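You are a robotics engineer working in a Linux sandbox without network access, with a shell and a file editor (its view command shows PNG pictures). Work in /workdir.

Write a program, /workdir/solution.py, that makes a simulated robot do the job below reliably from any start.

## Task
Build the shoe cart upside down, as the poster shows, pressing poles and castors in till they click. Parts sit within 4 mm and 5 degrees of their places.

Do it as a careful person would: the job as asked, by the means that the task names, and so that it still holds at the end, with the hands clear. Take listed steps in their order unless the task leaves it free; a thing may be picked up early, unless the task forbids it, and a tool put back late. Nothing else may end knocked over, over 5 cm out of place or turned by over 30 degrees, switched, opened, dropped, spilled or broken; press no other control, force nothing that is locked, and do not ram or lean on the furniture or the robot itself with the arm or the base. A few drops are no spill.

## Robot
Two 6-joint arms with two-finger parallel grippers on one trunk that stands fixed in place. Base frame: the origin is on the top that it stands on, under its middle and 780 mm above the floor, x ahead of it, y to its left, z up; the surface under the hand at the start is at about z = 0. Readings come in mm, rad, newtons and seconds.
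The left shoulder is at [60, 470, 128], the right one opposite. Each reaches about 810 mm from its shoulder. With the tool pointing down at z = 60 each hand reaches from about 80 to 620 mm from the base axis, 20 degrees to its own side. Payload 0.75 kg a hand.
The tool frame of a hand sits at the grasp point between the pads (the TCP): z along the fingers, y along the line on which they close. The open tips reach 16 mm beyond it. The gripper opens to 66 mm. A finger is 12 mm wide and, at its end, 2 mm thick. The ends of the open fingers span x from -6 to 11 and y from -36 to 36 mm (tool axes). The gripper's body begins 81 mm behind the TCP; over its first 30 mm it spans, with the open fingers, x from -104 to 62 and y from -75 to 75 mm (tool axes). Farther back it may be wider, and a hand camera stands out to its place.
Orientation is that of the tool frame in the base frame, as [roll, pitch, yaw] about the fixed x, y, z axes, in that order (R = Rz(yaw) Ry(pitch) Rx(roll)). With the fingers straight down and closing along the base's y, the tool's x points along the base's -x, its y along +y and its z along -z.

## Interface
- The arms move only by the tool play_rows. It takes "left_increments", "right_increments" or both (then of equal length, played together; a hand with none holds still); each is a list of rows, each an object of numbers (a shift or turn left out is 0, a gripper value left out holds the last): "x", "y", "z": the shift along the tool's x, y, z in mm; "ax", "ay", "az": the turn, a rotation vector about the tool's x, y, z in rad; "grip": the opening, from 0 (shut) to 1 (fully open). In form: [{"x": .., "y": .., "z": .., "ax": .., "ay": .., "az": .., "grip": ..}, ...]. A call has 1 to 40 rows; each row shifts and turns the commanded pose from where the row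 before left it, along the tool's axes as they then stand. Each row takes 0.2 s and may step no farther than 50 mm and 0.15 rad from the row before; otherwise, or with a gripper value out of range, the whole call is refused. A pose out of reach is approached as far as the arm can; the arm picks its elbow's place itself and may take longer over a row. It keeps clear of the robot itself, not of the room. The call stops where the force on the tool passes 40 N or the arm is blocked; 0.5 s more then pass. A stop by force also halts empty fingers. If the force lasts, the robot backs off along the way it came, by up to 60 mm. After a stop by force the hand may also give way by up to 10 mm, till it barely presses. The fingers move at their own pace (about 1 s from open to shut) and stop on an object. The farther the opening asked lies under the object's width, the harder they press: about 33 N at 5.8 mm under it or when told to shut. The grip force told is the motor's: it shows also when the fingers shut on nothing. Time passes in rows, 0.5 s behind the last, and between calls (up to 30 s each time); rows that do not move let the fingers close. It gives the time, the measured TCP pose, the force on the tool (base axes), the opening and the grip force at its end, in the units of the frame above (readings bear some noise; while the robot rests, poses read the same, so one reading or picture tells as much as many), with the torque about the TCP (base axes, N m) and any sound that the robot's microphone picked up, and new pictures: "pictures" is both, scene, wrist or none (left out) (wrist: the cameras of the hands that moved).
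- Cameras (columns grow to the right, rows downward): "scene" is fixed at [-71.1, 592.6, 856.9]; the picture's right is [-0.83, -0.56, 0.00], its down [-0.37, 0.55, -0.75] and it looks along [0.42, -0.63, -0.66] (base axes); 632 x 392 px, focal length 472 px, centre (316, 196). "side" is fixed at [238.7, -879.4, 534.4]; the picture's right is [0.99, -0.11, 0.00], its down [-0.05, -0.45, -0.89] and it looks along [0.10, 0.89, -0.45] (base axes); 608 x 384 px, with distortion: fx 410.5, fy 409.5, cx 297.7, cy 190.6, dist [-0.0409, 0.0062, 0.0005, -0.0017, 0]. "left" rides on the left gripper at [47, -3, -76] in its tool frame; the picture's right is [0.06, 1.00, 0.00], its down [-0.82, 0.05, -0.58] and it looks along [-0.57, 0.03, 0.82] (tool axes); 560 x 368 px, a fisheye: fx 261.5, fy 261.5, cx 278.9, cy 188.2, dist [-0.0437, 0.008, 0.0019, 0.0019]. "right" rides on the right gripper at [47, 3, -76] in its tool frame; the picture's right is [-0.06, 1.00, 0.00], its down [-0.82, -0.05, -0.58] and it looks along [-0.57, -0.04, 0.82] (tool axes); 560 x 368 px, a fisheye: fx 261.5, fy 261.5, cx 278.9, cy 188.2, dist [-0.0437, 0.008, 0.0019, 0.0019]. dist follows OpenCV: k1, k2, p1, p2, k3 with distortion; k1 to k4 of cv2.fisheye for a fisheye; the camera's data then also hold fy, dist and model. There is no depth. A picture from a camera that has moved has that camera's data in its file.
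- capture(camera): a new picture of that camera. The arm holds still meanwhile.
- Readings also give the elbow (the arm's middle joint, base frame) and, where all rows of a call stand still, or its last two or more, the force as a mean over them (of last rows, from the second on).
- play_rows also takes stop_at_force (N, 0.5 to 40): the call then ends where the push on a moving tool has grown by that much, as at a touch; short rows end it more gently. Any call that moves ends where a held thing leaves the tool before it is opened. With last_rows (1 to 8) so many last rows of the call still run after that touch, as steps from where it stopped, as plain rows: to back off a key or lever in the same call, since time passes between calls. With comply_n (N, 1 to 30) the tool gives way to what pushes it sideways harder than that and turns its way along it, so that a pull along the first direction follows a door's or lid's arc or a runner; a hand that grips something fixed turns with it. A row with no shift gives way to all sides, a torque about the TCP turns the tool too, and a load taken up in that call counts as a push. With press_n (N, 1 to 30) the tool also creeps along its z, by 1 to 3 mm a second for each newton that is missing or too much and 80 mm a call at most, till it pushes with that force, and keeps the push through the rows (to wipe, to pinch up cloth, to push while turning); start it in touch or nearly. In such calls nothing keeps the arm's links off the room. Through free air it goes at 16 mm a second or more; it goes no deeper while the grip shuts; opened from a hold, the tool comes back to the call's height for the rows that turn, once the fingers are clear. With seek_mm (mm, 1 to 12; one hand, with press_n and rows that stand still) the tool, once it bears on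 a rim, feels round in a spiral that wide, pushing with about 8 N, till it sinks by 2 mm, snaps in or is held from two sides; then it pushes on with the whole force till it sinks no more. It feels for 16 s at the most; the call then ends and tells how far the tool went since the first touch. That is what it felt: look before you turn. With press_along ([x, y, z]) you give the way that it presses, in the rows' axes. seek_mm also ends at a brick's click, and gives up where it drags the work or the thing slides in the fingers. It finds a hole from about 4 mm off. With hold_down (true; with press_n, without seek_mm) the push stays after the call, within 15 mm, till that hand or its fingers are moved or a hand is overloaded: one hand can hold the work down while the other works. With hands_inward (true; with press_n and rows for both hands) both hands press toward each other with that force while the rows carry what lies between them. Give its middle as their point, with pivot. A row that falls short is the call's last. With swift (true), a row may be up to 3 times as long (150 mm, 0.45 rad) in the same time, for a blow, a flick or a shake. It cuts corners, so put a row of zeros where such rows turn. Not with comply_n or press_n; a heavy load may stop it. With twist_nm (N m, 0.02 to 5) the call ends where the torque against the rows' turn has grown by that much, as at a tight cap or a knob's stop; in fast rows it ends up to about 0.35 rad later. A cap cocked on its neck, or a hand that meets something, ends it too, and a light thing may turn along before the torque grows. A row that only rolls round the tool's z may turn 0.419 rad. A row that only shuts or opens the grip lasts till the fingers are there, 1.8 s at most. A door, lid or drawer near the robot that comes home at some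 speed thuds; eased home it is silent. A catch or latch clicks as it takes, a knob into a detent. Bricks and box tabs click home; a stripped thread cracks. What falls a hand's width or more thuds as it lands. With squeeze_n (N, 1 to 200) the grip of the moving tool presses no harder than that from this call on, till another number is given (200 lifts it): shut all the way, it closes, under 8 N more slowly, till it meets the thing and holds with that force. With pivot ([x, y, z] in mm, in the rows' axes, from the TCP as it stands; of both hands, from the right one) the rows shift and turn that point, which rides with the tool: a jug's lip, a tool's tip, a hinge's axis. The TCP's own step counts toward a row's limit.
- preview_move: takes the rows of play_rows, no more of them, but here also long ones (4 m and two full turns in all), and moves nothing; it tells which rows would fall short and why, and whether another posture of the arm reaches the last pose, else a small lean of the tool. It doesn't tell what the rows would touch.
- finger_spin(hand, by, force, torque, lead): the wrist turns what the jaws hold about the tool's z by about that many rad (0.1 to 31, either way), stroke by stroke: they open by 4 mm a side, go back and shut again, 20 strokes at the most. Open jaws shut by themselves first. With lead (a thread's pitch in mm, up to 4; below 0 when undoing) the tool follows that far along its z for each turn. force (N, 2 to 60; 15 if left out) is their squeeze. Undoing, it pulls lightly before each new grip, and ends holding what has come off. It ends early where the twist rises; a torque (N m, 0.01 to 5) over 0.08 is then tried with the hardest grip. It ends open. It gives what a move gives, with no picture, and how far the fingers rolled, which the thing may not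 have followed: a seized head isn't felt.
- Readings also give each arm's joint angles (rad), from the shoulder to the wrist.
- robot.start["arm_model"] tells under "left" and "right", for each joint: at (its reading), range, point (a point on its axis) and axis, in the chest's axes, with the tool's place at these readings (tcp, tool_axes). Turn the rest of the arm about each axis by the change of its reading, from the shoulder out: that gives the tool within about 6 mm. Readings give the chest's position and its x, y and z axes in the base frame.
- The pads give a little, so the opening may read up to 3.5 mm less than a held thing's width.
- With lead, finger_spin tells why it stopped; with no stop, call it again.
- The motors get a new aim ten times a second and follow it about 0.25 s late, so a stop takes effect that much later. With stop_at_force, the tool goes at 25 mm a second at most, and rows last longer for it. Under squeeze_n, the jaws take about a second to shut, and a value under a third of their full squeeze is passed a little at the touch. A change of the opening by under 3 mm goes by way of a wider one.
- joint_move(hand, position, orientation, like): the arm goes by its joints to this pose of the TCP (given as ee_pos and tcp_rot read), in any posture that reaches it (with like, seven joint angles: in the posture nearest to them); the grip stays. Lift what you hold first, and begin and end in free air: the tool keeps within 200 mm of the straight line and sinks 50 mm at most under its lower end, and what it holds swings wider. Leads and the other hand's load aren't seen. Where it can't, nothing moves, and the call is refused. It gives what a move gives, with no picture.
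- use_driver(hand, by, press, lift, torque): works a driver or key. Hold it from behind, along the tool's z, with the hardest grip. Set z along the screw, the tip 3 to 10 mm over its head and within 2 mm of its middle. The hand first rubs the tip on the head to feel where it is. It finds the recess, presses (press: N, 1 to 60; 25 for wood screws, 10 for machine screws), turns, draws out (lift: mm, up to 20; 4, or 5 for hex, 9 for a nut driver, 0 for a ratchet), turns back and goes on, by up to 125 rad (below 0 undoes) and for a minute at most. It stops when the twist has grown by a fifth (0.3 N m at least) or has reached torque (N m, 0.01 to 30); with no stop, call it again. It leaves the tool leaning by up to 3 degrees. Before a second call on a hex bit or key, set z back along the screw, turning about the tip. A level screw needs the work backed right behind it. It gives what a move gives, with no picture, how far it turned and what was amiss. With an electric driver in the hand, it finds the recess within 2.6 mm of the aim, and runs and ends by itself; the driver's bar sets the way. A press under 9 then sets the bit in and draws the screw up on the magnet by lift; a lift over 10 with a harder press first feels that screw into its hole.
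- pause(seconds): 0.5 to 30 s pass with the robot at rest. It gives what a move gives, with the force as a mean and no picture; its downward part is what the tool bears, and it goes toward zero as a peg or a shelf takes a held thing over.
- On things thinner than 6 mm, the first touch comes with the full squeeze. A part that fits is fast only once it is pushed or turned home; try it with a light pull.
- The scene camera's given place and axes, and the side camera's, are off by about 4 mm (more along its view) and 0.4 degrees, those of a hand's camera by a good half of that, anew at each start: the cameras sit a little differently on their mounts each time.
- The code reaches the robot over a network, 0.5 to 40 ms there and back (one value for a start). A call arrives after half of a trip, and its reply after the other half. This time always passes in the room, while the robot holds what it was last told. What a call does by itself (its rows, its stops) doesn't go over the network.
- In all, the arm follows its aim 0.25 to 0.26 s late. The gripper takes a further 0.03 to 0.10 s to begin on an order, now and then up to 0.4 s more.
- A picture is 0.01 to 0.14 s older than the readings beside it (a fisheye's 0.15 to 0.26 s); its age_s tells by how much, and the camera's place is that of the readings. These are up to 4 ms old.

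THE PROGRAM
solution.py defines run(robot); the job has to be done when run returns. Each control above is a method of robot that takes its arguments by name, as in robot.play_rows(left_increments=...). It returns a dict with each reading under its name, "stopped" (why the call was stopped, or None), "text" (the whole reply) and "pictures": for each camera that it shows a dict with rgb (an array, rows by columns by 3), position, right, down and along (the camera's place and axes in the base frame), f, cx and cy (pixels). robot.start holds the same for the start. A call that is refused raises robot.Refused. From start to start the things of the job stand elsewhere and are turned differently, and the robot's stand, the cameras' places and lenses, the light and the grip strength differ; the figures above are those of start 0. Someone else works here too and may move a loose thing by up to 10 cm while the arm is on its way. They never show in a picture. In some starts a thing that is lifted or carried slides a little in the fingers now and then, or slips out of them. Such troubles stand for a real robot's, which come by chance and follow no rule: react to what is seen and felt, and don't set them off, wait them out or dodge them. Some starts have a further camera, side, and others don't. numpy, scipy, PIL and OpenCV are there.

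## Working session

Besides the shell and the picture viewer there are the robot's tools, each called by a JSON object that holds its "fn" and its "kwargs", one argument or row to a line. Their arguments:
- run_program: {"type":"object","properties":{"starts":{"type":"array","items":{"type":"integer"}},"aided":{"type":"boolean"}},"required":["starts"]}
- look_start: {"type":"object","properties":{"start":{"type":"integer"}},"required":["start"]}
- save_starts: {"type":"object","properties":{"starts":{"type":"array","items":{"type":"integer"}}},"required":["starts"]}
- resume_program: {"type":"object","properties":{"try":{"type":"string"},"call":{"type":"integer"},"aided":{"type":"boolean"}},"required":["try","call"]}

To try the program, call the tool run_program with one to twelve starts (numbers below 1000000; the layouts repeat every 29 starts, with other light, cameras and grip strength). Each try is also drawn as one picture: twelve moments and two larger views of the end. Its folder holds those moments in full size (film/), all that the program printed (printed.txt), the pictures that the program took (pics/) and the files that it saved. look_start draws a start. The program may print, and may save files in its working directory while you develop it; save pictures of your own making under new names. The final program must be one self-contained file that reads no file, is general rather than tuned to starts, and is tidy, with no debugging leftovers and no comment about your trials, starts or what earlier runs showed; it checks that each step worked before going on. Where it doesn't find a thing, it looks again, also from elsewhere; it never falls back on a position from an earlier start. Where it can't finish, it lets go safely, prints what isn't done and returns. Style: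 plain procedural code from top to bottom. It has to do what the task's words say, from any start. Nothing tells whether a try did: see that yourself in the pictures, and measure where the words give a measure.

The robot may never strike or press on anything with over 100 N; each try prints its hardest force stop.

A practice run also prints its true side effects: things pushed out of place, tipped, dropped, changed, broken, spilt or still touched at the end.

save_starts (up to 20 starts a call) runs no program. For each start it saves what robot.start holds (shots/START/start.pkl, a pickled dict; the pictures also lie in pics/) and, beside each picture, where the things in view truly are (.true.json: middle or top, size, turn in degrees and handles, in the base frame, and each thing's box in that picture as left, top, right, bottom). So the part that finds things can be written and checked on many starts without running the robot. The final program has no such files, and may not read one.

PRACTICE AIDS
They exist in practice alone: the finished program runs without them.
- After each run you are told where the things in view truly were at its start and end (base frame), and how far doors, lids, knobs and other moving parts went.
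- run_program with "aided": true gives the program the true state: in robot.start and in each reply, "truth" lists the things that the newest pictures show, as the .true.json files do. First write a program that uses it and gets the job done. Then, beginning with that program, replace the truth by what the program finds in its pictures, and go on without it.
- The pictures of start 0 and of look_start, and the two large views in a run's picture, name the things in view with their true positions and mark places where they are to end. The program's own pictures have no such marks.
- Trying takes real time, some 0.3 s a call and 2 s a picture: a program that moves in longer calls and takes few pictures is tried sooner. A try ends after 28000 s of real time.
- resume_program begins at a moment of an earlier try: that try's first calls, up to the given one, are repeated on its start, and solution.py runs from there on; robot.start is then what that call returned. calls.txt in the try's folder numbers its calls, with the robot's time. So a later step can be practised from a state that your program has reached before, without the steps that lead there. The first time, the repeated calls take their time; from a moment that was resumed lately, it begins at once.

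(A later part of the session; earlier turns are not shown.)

```bash
cd /workdir; ls; wc -l src/*.py; cat hooks.py; cat build.py; cat ed.py
```

```text
__pycache__
base.py
build.py
cal0.pkl
cal6.pkl
castors.pkl
close.pkl
core.py
data.py
dev.py
ed.py
exp.py
hooks.py
job.py
mont.py
mot.py
o5.txt
o6.txt
obs.pkl
off.py
pics
runs
see.py
shots
solution.py
src
src_bak1
start0
survey.pkl
t1.py
t10.py
t11.py
t12.py
t13.py
t14.py
t15.py
t15b.py
t16.py
t17.py
t18.py
t19.py
t2.py
t20.py
t21.py
t22.py
t23.py
t24.py
t25.py
t26.py
t27.py
t28.py
t29.py
t3.py
t30.py
t31.py
t32.py
t33.py
t34.py
t35.py
t4.py
t5.py
t6.py
t7.py
t8.py
t9.py
tab.py
v
vis.py
   108 src/10_geometry.py
   155 src/20_shapes.py
   106 src/30_arm.py
   147 src/40_paths.py
   131 src/50_motion.py
   317 src/60_vision.py
   200 src/70_find.py
   107 src/75_calibrate.py
   110 src/78_survey.py
   150 src/80_grips.py
   177 src/82_pick.py
   218 src/84_fit.py
   177 src/86_shelf.py
   113 src/95_job.py
  2216 total
"""dev only: wraps job.py's functions with logging, keeps views, checkpoints"""
import os;os.environ['OMP_NUM_THREADS']='1'
import sys,faulthandler,pickle,time,traceback,functools
sys.path.insert(0,'/workdir')
import build,job
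from job import *
np.set_printoptions(suppress=True,linewidth=200,precision=2)
H=Record(calls=0,t0=time.time(),views=0,truth={},depth=0)
def log(*a): print('[%d %ds]'%(H.calls,time.time()-H.t0)+' '*H.depth,*[np.round(x,1) if isinstance(x,np.ndarray) else round(x,2) if isinstance(x,float) else x for x in a])
def wrap(name,after=None,before=None):
    f=getattr(job,name)
    @functools.wraps(f)
    def g(*a,**k):
        if before: before(*a,**k)
        r=f(*a,**k)
        if after: after(r,*a,**k)
        return r
    setattr(job,name,g)
def on_call(r,control,**k):
    H.calls+=1
    for t in r.get('truth') or []: H.truth[(t['name'],tuple(t['centre']))]=t
    H.last_truth=r.get('truth') or getattr(H,'last_truth',None)
    if 'heard' in r['text']: log('HEARD',[l for l in r['text'].split('\n') if 'heard' in l])
    if r.get('stopped'): log('STOPPED',r['stopped'])
SHAPE_NAMES={}
def slim(v):
    return dict(camera=v.camera,lens=v.lens,pose=v.pose,q=dict(S.q),gaps={h:opening(h) for h in OTHER},errors=dict(S.errors),mount=dict(S.mount),white=dict(S.white_tint),
                parts=[(p.kind,p.on,place_of(p)) for p in S.parts],truth=getattr(H,'last_truth',None),call=H.calls)
def on_view(v,*a,**k):
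    v.n=H.views=H.views+1;os.makedirs('views',exist_ok=True);pickle.dump(slim(v),open('views/%03d.pkl'%v.n,'wb'))
def checkpoint(name=None):
    d={k:v for k,v in vars(S).items() if k not in('robot',)};d['reply']={k:v for k,v in S.reply.items() if k not in('pictures',)}
    name='state_%d.pkl'%H.calls;pickle.dump((d,H.calls,H.views),open(name,'wb'));log('CHECKPOINT',name)
def restore(robot,path):
    d,H.calls,H.views=pickle.load(open('/workdir/runs/'+path,'rb'));vars(S).update(d);S.robot=robot;S.reply={**S.reply,**robot.start}
def start(limit=900):
    faulthandler.dump_traceback_later(limit,exit=True,file=open('watchdog.txt','w'));sys.stdout=open('out.txt','w',buffering=1)
    wrap('call',on_call);wrap('make_view',on_view)
def truths(name): return [t for t in H.truth.values() if t['name']==name]
def guarded(f):
    try: f()
    except Exception: traceback.print_exc(file=sys.stdout);print('FAILED',file=sys.stderr)
    log('end')
def nm(p): return p.kind+'@'+str(middle_of(p).round())
def err(A,B): return untwist(inv(A)@B)*[1,1,1,57.3,57.3,57.3]
def trace(name,desc=None,res=None):
    f=getattr(job,name)
    @functools.wraps(f)
    def g(*a,**k):
        if desc: log('>',name,*desc(*a,**k))
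        H.depth+=1
        try: r=f(*a,**k)
        except Trouble as e: H.depth-=1;log('!',name,e);raise
        H.depth-=1
        if res: log('<',name,*res(r,*a,**k))
        return r
    setattr(job,name,g)
def gd(g): return 'w%d %s z%s'%(g.width,(g.pose@shift(x=3))[:3,3].round(),g.pose[:3,2].round(1))
def traces():
    last={}
    wrap('search',lambda r,*a,**k:last.update(search=r));wrap('fit',lambda r,*a,**k:last.update(prev=last.get('fit'),fit=r))
    trace('pick',lambda p,h,g:(nm(p),h,gd(g)),lambda r,p,h,g:('gap',opening(h)))
    trace('hand_over',lambda p,c:(p.kind,p.on,float(c.min())))
    trace('insert',lambda p,c:(p.kind,p.on,c),lambda r,*a:())
    trace('look_in_hand',None,lambda r,p:('v%d'%H.views,float(last['search'].scores[0]),err(p.grip.pose,inv(p.pose))))
    trace('sight',None,lambda r,p,c,w:('v%d'%H.views,'off',(inv(r[0])@place_of(p))[:3,3]-[0,0,ENTRY[p.kind]],'tilt',(inv(r[0])@place_of(p))[:2,2]*57.3,'local',err(seat_of(p.kind,c),r[0])[:3],'sc',last['prev'].scores.round(2).tolist(),last['fit'].scores.round(2).tolist(),'sd',np.sqrt(np.diag(last['fit'].covariance[12:15,12:15]+last['fit'].covariance[18:21,18:21]-2*last['fit'].covariance[12:15,18:21]).clip(0))))
    trace('press',None,lambda r,p,s,*a:('height',float(r),(inv(s)@place_of(p))[:2,3],'F',np.array(S.reply[p.on+'_wrist_force'])))
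    trace('grasp',lambda h,p,g:(h,'gap',opening(h)),lambda r,h,p,g:(opening(h),))
    trace('inspect',lambda p:(p.kind,(p.pose@DRUMS[p.kind][1])[:3,3]),lambda r,p:('v%d'%H.views,None) if not r else ('v%d'%H.views,r.places[0][:3,3],float(r.merit),float(r.lead)))
    trace('survey',lambda *a:a,lambda r,*a:('v%d'%H.views,[nm(p) for p in S.parts]))
    trace('look_at',None,lambda r,h,p,*a,**k:(h,p,None if r is None else ('v%d'%r.n,(r.pose[:3,3]-p).round())) if H.depth<3 and getattr(H,'looks',0) else ()) if 0 else None
    f=job.approach
    def approach(hand,grip,locate):
        def loc():
            P=locate();log('locate v%d'%H.views,float(last['search'].scores[0]),float(last['fit'].scores[0]),err(tool(hand),P@grip.pose));last['goal']=P@grip.pose;return P
        f(hand,grip,loc);log('arrived',err(last['goal'],tool(hand)))
    job.approach=approach
import glob
src=''.join(open(f).read() for f in sorted(glob.glob('/workdir/src/[0-9]*.py'))).rstrip()+'\n'
open('/workdir/job.py','w').write(src)
def sub(f,a,b):
    s=open('/workdir/src/'+f).read(); assert s.count(a)==1,(f,a,s.count(a)); open('/workdir/src/'+f,'w').write(s.replace(a,b))
def redef(f,name,text):
    """replace a top-level def (with decorators kept) by text"""
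    import re
    s=open('/workdir/src/'+f).read();a=s.index('def '+name+'(');m=re.search(r'\n\n\n(?=\S)|\n\n\n$',s[a:]);b=a+m.start() if m else len(s.rstrip())
    text=text.strip('\n')
    open('/workdir/src/'+f,'w').write(s[:a]+text+s[b:] if text else s[:a]+s[b+3:])
```

```bash
cd /workdir; cat src/10_geometry.py src/20_shapes.py src/30_arm.py
```

```text
"""Builds the shoe cart upside down: four poles into the white shelf, the blue shelf onto the
poles, then a sleeve and a castor at each corner.

Everything is located by fitting shape models to the edges in the pictures. The same fits
calibrate the arms, and guide each part onto its seat while the free hand's camera watches.
Lengths are in mm, angles in rad, and poses are 4x4 matrices (or stacks of them).
"""
from functools import lru_cache
from itertools import permutations, product
from types import SimpleNamespace as Record

import cv2
import numpy as np
from numpy.linalg import inv, norm
from scipy.optimize import least_squares
from scipy.spatial import ConvexHull
from scipy.spatial.transform import Rotation

DEG = np.pi / 180
S = Record()  # all that is known of the robot and the parts; filled in by begin()


class Trouble(Exception):
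    """A step did not work out."""


# ---------------------------------------------------------------- geometry

def unit(v):
    return v / np.maximum(norm(v, axis=-1, keepdims=True), 1e-12)


def grid(*axes):
    """All combinations of the given values, one to a row."""
    return np.stack(np.meshgrid(*axes, indexing="ij"), -1).reshape(-1, len(axes)).astype(float)


def steps(first, last, step):
    return np.arange(first, last + step / 2, step)


def frame(rotation, position):
    T = np.zeros(np.broadcast_shapes(np.shape(rotation)[:-2], np.shape(position)[:-1]) + (4, 4))
    T[..., :3, :3], T[..., :3, 3], T[..., 3, 3] = rotation, position, 1
    return T


def at(position):
    return frame(np.eye(3), position)


def shift(x=0, y=0, z=0):
    return at(np.stack(np.broadcast_arrays(x, y, z), -1))


def turn(axis, angle):
    i, j = (axis + 1) % 3, (axis + 2) % 3
    T = np.zeros(np.shape(angle) + (4, 4))
    T[..., axis, axis] = T[..., 3, 3] = 1
    T[..., i, i] = T[..., j, j] = np.cos(angle)
    T[..., j, i], T[..., i, j] = np.sin(angle), -np.sin(angle)
    return T


def rx(angle):
    return turn(0, angle)


def ry(angle):
    return turn(1, angle)


def rz(angle):
    return turn(2, angle)


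def twist(x):
    """The pose for a shift and a rotation vector."""
    x = np.array(x, float)
    return frame(Rotation.from_rotvec(x[..., 3:]).as_matrix(), x[..., :3])


def untwist(T):
    return np.concatenate([T[..., :3, 3], Rotation.from_matrix(T[..., :3, :3]).as_rotvec()], -1)


def apply(T, points):
    return np.asarray(points, float) @ np.swapaxes(T[..., :3, :3], -1, -2) + T[..., None, :3, 3]


def heading(T):
    return np.arctan2(T[1, 0], T[0, 0])


def raised(T, height):
    return shift(z=height) @ T


def backed(T, length):
    return T @ shift(z=-length)


def between(A, B, share):
    """Poses on the straight way from A to B."""
    x = untwist(inv(A) @ B)
    return A @ twist(np.multiply.outer(share, x))


# ---------------------------------------------------------------- shapes

def block(x, y, z, corner=0):
    """A box over the given ranges, its upright edges rounded: its middle, half sizes, radius."""
    low, high = np.array([x, y, z], float).T
    return at((low + high) / 2), (high - low) / 2 - [corner, corner, 0], corner


def rod(radius, z, x=0, y=0):
    return block((x - radius, x + radius), (y - radius, y + radius), z, radius)


def moved(T, one):
    return (T @ one[0],) + one[1:]


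def ring(radius, z, x=0, y=0, angles=steps(0, 345, 15) * DEG):
    return np.c_[x + radius * np.cos(angles), y + radius * np.sin(angles), np.full(len(angles), z)]


def hull(*points, creased=True):
    """A convex solid: its face planes, and its edges as two ends and two face normals each."""
    points = np.vstack(points)
    convex = ConvexHull(points)
    face, k = np.nonzero(convex.neighbors > np.arange(len(convex.neighbors))[:, None])
    normals = convex.equations[:, :3]
    edges = np.stack([points[convex.simplices[face, (k + 1) % 3]],
                      points[convex.simplices[face, (k + 2) % 3]],
                      normals[face], normals[convex.neighbors[face, k]]], 1)
    bend = (edges[:, 2] * edges[:, 3]).sum(1)
    middle = points.mean(0)
    return Record(points=points, planes=np.unique(convex.equations.round(5), axis=0),
                  edges=edges[bend < .9999], crease=creased & (bend[bend < .9999] < .6),
                  middle=middle, radius=norm(points - middle, axis=1).max())


def block_hull(one, creased=True):
    T, half, corner = one
    rims = [ring(corner, z, x, y) for x, y, z in grid(*zip(-half, half))]
    return hull(apply(T, np.unique(np.vstack(rims), axis=0)), creased=creased)


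def block_balls(one):
    """Balls (x, y, z, radius) that fill a block."""
    T, half, corner = one
    half = half + [corner, corner, 0]
    radius = half.min()
    counts = np.ceil(2 * (half - radius) / max(1.4 * radius, 9)).astype(int) + 1
    centres = grid(*[np.linspace(-a, a, n) for a, n in zip(half - radius, counts)])
    return np.c_[apply(T, centres), np.full(len(centres), radius)]


def loop(points, normal):
    """A closed line drawn on a face."""
    return np.stack([points, np.roll(points, -1, 0), np.broadcast_to(normal, points.shape)], 1)


def shape(blocks, solids=None, lines=(), step=3, colour=None):
    """Blocks and balls serve to keep clear of a thing, the rest to recognise it."""
    solids = [block_hull(b) for b in blocks] if solids is None else solids
    for one, other in permutations(solids, 2):
        outside = (one.edges[:, :2].mean(1) @ other.planes[:, :3].T + other.planes[:, 3]).max(1) > -.1
        one.edges, one.crease = one.edges[outside], one.crease[outside]
    return Record(blocks=blocks, balls=np.vstack([block_balls(b) for b in blocks]), solids=solids,
                  lines=np.vstack([np.zeros((0, 3, 3)), *lines]), step=step, colour=colour)


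def shelf_shape(bore, colour):
    slab = block((-180, 180), (-115, 115), (0, 24.2), 13)
    bosses = [rod(13.4, (24.2, SHELF_TOP), x, y) for x, y in SOCKETS]
    solids = [block_hull(b) for b in bosses]
    for solid in solids:  # a boss's top must not hide the edge of its bore, which lies just below
        solid.planes[solid.planes[:, 2] > .9, 3] += 1.5
    bores = [loop(ring(bore, 33, x, y)[::-1], (0, 0, 1)) for x, y in SOCKETS]
    deck = block((-180, 180), (-115, 115), (0, DECK), 13)
    return shape([deck] + bosses, [block_hull(slab, False)] + solids, bores, 5, colour)


def pole_shape():
    tube, tip = rod(8, (0, 260)), rod(5.5, (260, 308))
    point = hull(ring(5.5, 260), ring(5.5, 302), ring(3.5, 308))
    return shape([tube, tip], [block_hull(tube), point], step=4, colour=GREY)


def sleeve_shape():
    bores = [loop(ring(6, 0), (0, 0, -1)), loop(ring(6, 34), (0, 0, 1))]
    return shape([rod(11, (0, 34))], lines=bores, step=2.5, colour=BLACK)


def castor_shape():
    wheels, stem = moved(AXLE, rod(20, (-17.1, 17.1))), rod(3.9, (0, 15))
    arc = np.linspace(82, 276, 19) * DEG
    hood = hull(*[apply(AXLE, ring(22.4, z, angles=arc)) for z in (-16.8, 16.8)], creased=False)
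    solids = [block_hull(wheels), hood, hull(ring(10.2, 15), ring(7.8, 38.4)), block_hull(stem)]
    return shape([moved(AXLE, rod(21.5, (-17.5, 17.5))), rod(10.2, (15, 36)), stem], solids,
                 step=2.5, colour=CREAM)


def rack_shape():
    """The board with the poles' cradles and the castors' bar, about the middle of the poles."""
    board, bar = block((-175, 167), (-80, 190), (-28, -20)), block((-165, 165), (145, 173), (-20, 0))
    cradles = [block((x - 6, x + 6), (-74, 74), (-20, -3)) for x in (-112, 67)]
    return shape([board, bar] + cradles, [block_hull(board), block_hull(bar)], step=6, colour=WOOD)


@lru_cache(None)
def finger_shape(gap):
    """Both fingers in the tool frame, at an opening of so many whole mm."""
    pieces = [((-3, 9.5), (0, 4), (9, 17)), ((-6, 12.5), (0, 8), (-2, 9)),
              ((-10, 16), (0, 13), (-18, -2)), ((-15, 21), (0, 21), (-38, -18)),
              ((-19, 26), (4, 30), (-81, -38))]
    blade = np.array([(8.4, 0, 17), (-1.5, 0, 17), (8.4, 1.5, 17), (-1.5, 1.5, 17), (21, 6, -38),
                      (21, 21, -38), (-19, 6.5, -57), (-19, 22, -57), (10, 6, -60)])
    knuckle = np.vstack([ring(12, y, 14, -48)[:, [0, 2, 1]] for y in (7.5, 30)])
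    root = grid((-19, 23), (7, 28), (-57, -75))
    blocks = [block(x, sorted(side * (np.array(y) + gap / 2)), z)
              for side in (1, -1) for x, y, z in pieces]
    solids = [hull((points + [0, gap / 2, 0]) * [1, side, 1], creased=False)
              for points in (blade, knuckle, root) for side in (1, -1)]
    return shape(blocks, solids)


# A part's frame has z up as the part is fitted, and its origin at the part's lower end.
SOCKETS = np.array([(166.2, 101.3), (166.2, -101.3), (-166.2, 101.3), (-166.2, -101.3)])
DECK, SHELF_TOP = 20.5, 34
AXLE = shift(11.7, 0, 46.2) @ rx(90 * DEG)  # the frame of a castor's wheels, z along the axle
# Colours: brightness, redness and greenness against the white shelf (as logarithms), and their spread.
WHITE = (-.1, .02, 0), (.4, .13, .05)
BLUE = (-.2, -.35, .02), (.45, .17, .06)
GREY = (-.5, .01, 0), (.28, .12, .04)
BLACK = (-1.65, .01, -.015), (.6, .18, .06)
CREAM = (-.3, .18, .047), (.45, .11, .03)
WOOD = (-.68, .49, .03), (.6, .2, .06)
DARKEST = -1.9
SHAPES = {"white shelf": shelf_shape(8.3, WHITE), "blue shelf": shelf_shape(6.4, BLUE),
          "pole": pole_shape(), "sleeve": sleeve_shape(), "castor": castor_shape(),
          "rack": rack_shape()}
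# The cylinder by which a small part is first recognised, and where it is in the part.
DRUMS = {"sleeve": (shape([rod(11, (-17, 17))], step=2.5, colour=BLACK), shift(z=17)),
         "castor": (shape([rod(21.4, (-17, 17))], step=3.5, colour=CREAM), AXLE)}

PALM = shape([block((-25, 25), (-76, 76), (-117, -81)), block((28, 64), (-12, 12), (-102, -76)),
              block((-42, 20), (-22, 22), (-152, -117)), block((-122, -40), (-22, 22), (-152, -98)),
              rod(42, (-240, -150))])
FOREARM = shape([rod(34, (0, 270)), rod(45, (-40, 110))])
UPPER_ARM = shape([rod(48, (190, 330))])
ARM_BASE = shape([rod(105, (-128, -105)), rod(70, (-105, 45))])
MAST = shape([rod(55, (0, 105)), moved(shift(10, 0, 85) @ ry(-19 * DEG), rod(25, (0, 700)))])

# The table, the wall, the lamp over the table and the corner in which the tall things stand.
ROOM = [block((-300, 900), (-1200, 1200), (-100, 0)), block((745, 900), (-1200, 1200), (0, 1200)),
        block((560, 750), (-200, 600), (600, 1200)), block((555, 750), (405, 1200), (0, 280))]
SIDE_CLUTTER = [block((150, 750), (-1200, -420), (0, 50)), block((150, 750), (460, 1200), (0, 50))]


# ---------------------------------------------------------------- the arms' kinematics

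OTHER = {"left": "right", "right": "left"}
SENSE = {"left": -1, "right": 1}
SHOULDER = {"left": shift(60, 470, 128), "right": shift(60, -470, 128)}
UPPER_LENGTH, FOREARM_LENGTH, HAND_LENGTH, ELBOW_OFFSET = 305.94, 300, 199.7, .1974
# The ranges used keep the elbow bent, and the wrist on one side of its singularity.
LOW = np.array([-1.6, -1.5, .48, -2.95, .3, -2.95])
HIGH = np.array([2.4, 1.15, 2.8, 2.95, 2.12, 2.95])
REST = np.array([-.1, -.55, 1.75, 0, 1.75, 0])
BACKLASH = np.array([.25, .14, .13, .22, .15, .5]) * DEG
STIFFNESS = np.array([100, 200, 400, 72, 125, 30])  # N m / rad

# An arm's errors: six joint offsets, the sag of shoulder and elbow, the tool's shift and tilt,
# and the base's shift and tilt.
ERROR_SPREAD = np.array([.02, .008, .008, .04, .04, .04, .01, .01,
                         1.5, 1.5, 3, .003, .003, 4, 4, 3, .003, .003])


def links(hand, q):
    """The frames of the upper arm, the forearm and the tool, for joints as they are read."""
    q, sense = np.moveaxis(q, -1, 0), SENSE[hand]
    upper = SHOULDER[hand] @ rz(sense * q[0]) @ ry(q[1] + ELBOW_OFFSET)
    fore = upper @ shift(z=UPPER_LENGTH) @ ry(q[2] - ELBOW_OFFSET)
    wrist = fore @ shift(z=FOREARM_LENGTH) @ rz(sense * q[3]) @ ry(q[4]) @ rz(sense * q[5])
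    return upper, fore, wrist @ shift(z=HAND_LENGTH)


def read_pose(hand, q):
    return links(hand, q)[2]


def leverage(q):
    """How strongly the arm's weight turns each joint."""
    q = np.moveaxis(q, -1, 0)
    sin, cos = np.sin(q[1] + q[2]), np.cos(q[1] + q[2])
    elbow = sin + .27 * (sin * np.cos(q[4]) + cos * np.sin(q[4]) * np.cos(q[3]))
    return np.stack([0 * sin, elbow + 1.2 * np.sin(q[1] + ELBOW_OFFSET), elbow,
                     sin * np.sin(q[3]) * np.sin(q[4]),
                     sin * np.cos(q[3]) * np.cos(q[4]) + cos * np.sin(q[4]), 0 * sin], -1)


def joint_errors(q, errors):
    return errors[:6] + leverage(q) * [0, .5 * errors[6], .4 * errors[7], .004, -.007, 0]


def end_errors(hand, errors):
    """How the arm's base and its tool lie off their places."""
    base = SHOULDER[hand] @ twist(np.r_[errors[13:], 0]) @ inv(SHOULDER[hand])
    return base, twist(np.r_[errors[8:13], 0])


def true_pose(hand, q, errors=None):
    errors = S.errors[hand] if errors is None else errors
    base, tip = end_errors(hand, errors)
    return base @ read_pose(hand, q + joint_errors(q, errors)) @ tip


def tool(hand):
    return true_pose(hand, S.q[hand])


def posture(hand, T):
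    """The joint readings at which the tool truly is at T, and whether the arm can take them."""
    base, tip = end_errors(hand, S.errors[hand])
    T, sense = inv(base @ SHOULDER[hand]) @ T @ inv(tip), SENSE[hand]
    x, y, z = np.moveaxis(backed(T, HAND_LENGTH)[..., :3, 3], -1, 0)
    a, b, c = UPPER_LENGTH, FOREARM_LENGTH, np.sqrt(x * x + y * y + z * z)
    yaw, lean = np.arctan2(y, x), np.arctan2(np.hypot(x, y), z)
    upper = lean - np.arccos(np.clip((a * a + c * c - b * b) / (2 * a * c), -1, 1))
    fore = lean + np.arccos(np.clip((b * b + c * c - a * a) / (2 * b * c), -1, 1))
    W = ry(-fore) @ rz(-yaw) @ T
    q = np.stack([sense * yaw, upper - ELBOW_OFFSET, fore - upper + ELBOW_OFFSET,
                  sense * np.arctan2(W[..., 1, 2], W[..., 0, 2]),
                  np.arccos(np.clip(W[..., 2, 2], -1, 1)),
                  sense * np.arctan2(W[..., 2, 1], -W[..., 2, 0])], -1)
    q = q - joint_errors(q, S.errors[hand])
    return q, ((q > LOW) & (q < HIGH)).all(-1)


def strain(q):
    """A cost that grows as a posture nears the ends of the joints' ranges."""
    room = np.minimum(q - LOW, HIGH - q) / [.2, .2, .6, .3, .3, .3]
    return (np.clip(1 - room, 0, 1) ** 2).sum(-1)


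def jacobian(hand, q, pose=np.eye(4)):
    """For each joint's turn, the motion of a point that has that pose in the tool's frame."""
    poses = read_pose(hand, q + np.vstack([np.zeros(6), 1e-4 * np.eye(6)])) @ pose
    return (poses[1:, :3, 3] - poses[0, :3, 3]) * 1e4


def bend_under(hand, q, force):
    """How far the joints give to a force on the tool."""
    return jacobian(hand, q) @ force / STIFFNESS / 1000


def lead(hand, q, way):
    """How far the command has to lie beyond the joints for weight and for friction."""
    lever = leverage(q)
    weight = lever * [0, -14.5, 0, 6, -4.8, 0] + [0, 0, -6.5, 0, 0, 0]
    friction = [3.2, 8, 5.7, 3.2, 4, 4.5] + np.abs(lever) * [0, 7, 2.5, 3, 0, 0]
    load = WEIGHT[S.held[hand].kind] if S.held[hand] else 0
    return (weight + way * friction) / 1000 + way * BACKLASH + bend_under(hand, q, [0, 0, load])
```

```bash
cd /workdir; cat src/40_paths.py src/50_motion.py
```

```text
# ---------------------------------------------------------------- what stands where

WEIGHT = {"blue shelf": 4, "pole": .6, "sleeve": .1, "castor": .3}  # N
MIDDLE = {"white shelf": 17, "blue shelf": 17, "pole": 154, "sleeve": 17, "castor": 40, "rack": 0}
FIXTURES = [(MAST, np.eye(4))] + [(ARM_BASE, SHOULDER[hand]) for hand in OTHER]


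def new_part(kind, pose):
    """A part's pose is given in the frame of what it is on: the table, the cart or a hand."""
    part = Record(kind=kind, on="table", pose=pose, corner=None, inspected=False, misses=0)
    S.parts.append(part)
    return part


def place_of(part):
    if part.on == "table":
        return part.pose
    return (S.white.pose if part.on == "cart" else tool(part.on)) @ part.pose


def middle_of(part):
    return (place_of(part) @ shift(z=MIDDLE[part.kind]))[:3, 3]


def body(part):
    return SHAPES[part.kind], place_of(part)


def hand_bodies(T, gap):
    return [(finger_shape(round(gap)), T), (PALM, T)]


def arm_bodies(hand, q=None):
    q = S.q[hand] if q is None else q
    upper, fore, _ = links(hand, q)
    return [(UPPER_ARM, upper), (FOREARM, fore)] + hand_bodies(true_pose(hand, q), opening(hand))


def blocks_of(bodies):
    return [moved(T, one) for form, T in bodies for one in form.blocks]


def obstacles(hand=None, but=None):
    """The blocks that an arm has to keep clear of; with no hand named, the arms are left out."""
    bodies = FIXTURES + (arm_bodies(OTHER[hand]) if hand else [])
    bodies += [body(part) for part in S.parts if part is not but
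               and (part.on not in OTHER or part.on == OTHER.get(hand))]
    return ROOM + blocks_of(bodies)


def clearance(balls, blocks, far=40):
    """For each set of balls, its least distance from the blocks, told up to far."""
    flat = balls.reshape(-1, 4).T.astype(np.float32)
    least = np.full(flat.shape[1], far, np.float32)
    reach = flat[3] + far
    for T, half, corner in blocks:
        extent = np.abs(T[:3, :3]) @ (half + [corner, corner, 0])
        near = np.flatnonzero(np.abs(flat[1] - np.float32(T[1, 3])) - reach < extent[1])
        for k in (2, 0):
            near = near[np.abs(flat[k, near] - T[k, 3]) - reach[near] < extent[k]]
        if len(near):
            x, y, z = np.abs(T[:3, :3].T @ (flat[:3, near] - T[:3, 3:])) - half[:, None]
            side = np.hypot(x.clip(0), y.clip(0)) + np.maximum(x, y).clip(None, 0) - corner
            distance = np.hypot(side.clip(0), z.clip(0)) + np.maximum(side, z).clip(None, 0)
            least[near] = np.minimum(least[near], distance - flat[3, near])
    return least.reshape(balls.shape[:-1]).min(-1)


def balls_at(form, T, pad=0):
    centres = apply(T, form.balls[:, :3])
    return np.concatenate([centres, 0 * centres[..., :1] + form.balls[:, 3:] + pad], -1)


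def forearm_clearance(hand, q, kind, pose):
    """The room between the forearm and a part that its hand holds at that pose."""
    _, fore, T = links(hand, q)
    return clearance(balls_at(SHAPES[kind], inv(fore) @ T @ pose), FOREARM.blocks)


def arm_clearance(hand, q, gap, blocks, load=None, in_transit=False):
    """The room round an arm at q. Only in transit must fingers and load stay over the clutter."""
    upper, fore, _ = links(hand, q)
    T = true_pose(hand, q)
    clutter = [moved(shift(z=S.clutter_height if in_transit else 18), ROOM[0])] + SIDE_CLUTTER
    bulk = [balls_at(UPPER_ARM, upper, 6), balls_at(FOREARM, fore, 6), balls_at(PALM, T, 6)]
    fine = [balls_at(finger_shape(round(gap)), T)]
    fine += [balls_at(SHAPES[load.kind], T @ load.pose)] if load else []
    room = np.minimum(clearance(np.concatenate(bulk, -2), blocks + clutter),
                      clearance(np.concatenate(fine, -2), blocks + clutter * in_transit))
    return np.minimum(room, forearm_clearance(hand, q, load.kind, load.pose)) if load else room


# ---------------------------------------------------------------- paths

JOINT_SCALE = np.array([550, 550, 450, 220, 260, 130])  # roughly how far the hand sweeps, mm / rad


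def sweep(a, b):
    return norm((a - b) * JOINT_SCALE, axis=-1)


def route(hand, goal, margin):
    """Postures that lead to the goal with the margin kept, or None. Two random trees are grown."""
    blocks, start = obstacles(hand), S.q[hand].copy()

    def room(q):
        return arm_clearance(hand, q, opening(hand), blocks, S.held[hand], True)

    ends = np.array([start, goal])
    room_at_ends = room(ends) - 1.5

    def free_part(a, b):
        """The postures from a toward b that are free, and whether they get there."""
        q = np.linspace(a, b, int(sweep(a, b) / margin) + 2)[1:]
        needed = (room_at_ends + .12 * sweep(q[:, None], ends)).min(1).clip(None, margin)
        count = np.r_[room(q) >= needed, False].argmin()
        return q[:count], count == len(q)

    def grow(tree, target, length):
        k = sweep(np.array([branch[-1] for branch in tree]), target).argmin()
        root = tree[k][-1]
        share = min(1, length / max(sweep(root, target), 1e-6))
        q, arrived = free_part(root, root + (target - root) * share)
        if len(q):
            tree.append(tree[k] + [q[-1]])
        return len(q) > 0, arrived

    trees, path = ([[start]], [[goal]]), None
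    for k in range(900):
        near, far = trees[k % 2], trees[1 - k % 2]
        centre = ends[S.random.integers(2)] if k % 3 else REST
        sample = np.clip(centre + S.random.normal(size=6) * [.4, .4, .4, .8, .6, .8], LOW, HIGH)
        if (k == 0 or grow(near, sample, 220)[0]) and grow(far, near[-1][-1], np.inf)[1]:
            path = trees[0][-1] + trees[1][-1][-2::-1]
            break
    for _ in range(30 if path else 0):
        if len(path) < 3:
            break
        i, j = sorted(S.random.choice(len(path) - 1, 2, replace=False))
        a, b = (path[k] + (path[k + 1] - path[k]) * S.random.random() for k in (i, j))
        if free_part(path[i], path[j + 1])[1]:
            path = path[:i + 1] + path[j + 1:]
        elif free_part(a, b)[1]:
            path = path[:i + 1] + [a, b] + path[j + 1:]
    return path and path[1:]


# ---------------------------------------------------------------- moving the arms

def read_joints(hand):
    return np.delete(np.array(S.reply[hand + "_joint angles"], float), 2)


def opening(hand):
    return S.reply[hand + "_finger_gap"]


def call(control, **arguments):
    """Use a control of the robot, and keep track of the joints within their backlash."""
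    try:
        reply = getattr(S.robot, control)(**arguments)
    except S.robot.Refused as refusal:
        raise Trouble(f"{control} was refused: {refusal}")
    S.reply = {**S.reply, **reply}
    S.clicks += "snap" in reply["text"] or "click" in reply["text"]
    for hand in OTHER:
        q = read_joints(hand)
        S.q[hand] = np.clip(S.q[hand], q - BACKLASH, q + BACKLASH)
    return reply


def take_up(hand):
    """Command the joints to where they are, so that the commanded posture is known."""
    q = read_joints(hand)
    S.command[hand], S.trim[hand] = q + lead(hand, q, 0), np.zeros(6)
    T = read_pose(hand, S.command[hand])
    call("joint_move", hand=hand, position=T[:3, 3].tolist(),
         orientation=Rotation.from_matrix(T[:3, :3]).as_euler("xyz").tolist(),
         like=np.insert(S.command[hand], 2, 0).tolist())


def drive(hand, commands, pace):
    """Lead the command through the given postures, by about pace mm a row."""
    way = [S.command[hand]]
    for q in commands:
        probe = read_pose(hand, np.linspace(way[-1], q, 9))
        moves = 8 * untwist(inv(probe[:-1]) @ probe[1:])
        count = max(norm(moves[:, :3], axis=1).max() / pace, np.abs(q - way[-1]).max() / .16,
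                    norm(moves[:, 3:], axis=1).max() / min(.13, pace / 200))
        way += list(np.linspace(way[-1], q, int(count) + 2)[1:])
    poses = read_pose(hand, np.array(way))
    rows = [dict(zip(("x", "y", "z", "ax", "ay", "az"), row))
            for row in untwist(inv(poses[:-1]) @ poses[1:]).tolist()]
    for first in range(0, len(rows), 40):
        reply = call("play_rows", **{hand + "_increments": rows[first:first + 40]})
        if reply["stopped"]:
            take_up(hand)
            raise Trouble(f"the {hand} arm stopped: {reply['stopped']}")
    S.command[hand] = way[-1]


def follow(hand, path, pace):
    """Take the joints through the postures, leading them by what weight and friction take."""
    way = np.vstack([S.q[hand], path])
    signs = np.clip(np.diff(way, axis=0) / .002, -1, 1)
    drive(hand, [q + lead(hand, q, sign) + S.trim[hand] for q, sign in zip(path, signs)], pace)
    last_run = np.zeros(6)
    for q in way:
        last_run = np.where(np.abs(way[-1] - q) > .012, np.sign(way[-1] - q), last_run)
    turned = (last_run != 0) & (last_run * (way[-1] - way[0]) < .012)
    S.q[hand] = np.where(turned, read_joints(hand) - last_run * BACKLASH, S.q[hand])


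def reach(hand, T):
    q, possible = posture(hand, T)
    if not np.all((q > LOW - .1) & (q < HIGH + .07)):
        raise Trouble(f"out of the {hand} arm's reach")
    return q


def travel(hand, goal):
    """Go to a posture, round all that is in the way."""
    if sweep(S.q[hand], goal) > 8:
        path = route(hand, goal, S.margin) or route(hand, goal, S.margin / 2)
        if not path:
            raise Trouble(f"no way for the {hand} arm")
        S.trim[hand] = np.zeros(6)
        follow(hand, path, 30 if S.held[hand] else 42)


def straight_way(start, poses, pace):
    """Poses about pace apart on the straight ways from the start through the given ones."""
    way = [start]
    for T in np.reshape(poses, (-1, 4, 4)):
        count = int(norm(untwist(inv(way[-1]) @ T) * [1, 1, 1, 150, 150, 150]) / pace) + 1
        way += list(between(way[-1], T, np.arange(1, count + 1) / count))
    return np.array(way[1:])


def glide(hand, poses, pace):
    """Go straight to a tool pose, or through several."""
    way = reach(hand, straight_way(tool(hand), poses, pace))
    if np.abs(np.diff(np.vstack([S.q[hand], way]), axis=0)).max() > 1:
        raise Trouble(f"the {hand} wrist cannot turn that way")
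    follow(hand, way, 1.5 * pace)


def settle(hand, q, way, levers, tolerance):
    """Bring the joints just to q. They stick, so those whose errors count, by their levers,
    are tried again and again, each with a short run in its way."""
    tried = np.zeros(6, bool)
    for k in range(6):
        shares = levers * (q - S.q[hand])[:, None]
        if norm(shares.sum(0)) < tolerance * (1 + k / 5):
            break
        again = norm(shares, axis=1) > min(tolerance, norm(shares, axis=1).max()) / 2
        S.trim[hand] = np.clip(S.trim[hand] + .75 * (again & tried) * (q - S.q[hand]), -.03, .03)
        for sign, goal in ((-1, q - way * 2 / JOINT_SCALE), (1, q)):
            command = goal + lead(hand, q, sign * way) + S.trim[hand]
            drive(hand, [np.where(again, command, S.command[hand])], 8)
        tried |= again


def relax(hand):
    """Command the arm to where it is, so that it neither pushes nor pulls."""
    drive(hand, [S.q[hand] + lead(hand, S.q[hand], 0) + S.trim[hand]], 8)


def set_fingers(hand, gap):
    call("play_rows", **{hand + "_increments": [{"grip": float(np.clip(gap / 66, 0, 1))}]})


def rest(hand):
    travel(hand, REST)
    if not S.held[hand] and opening(hand) < 60:
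        set_fingers(hand, 66)
```

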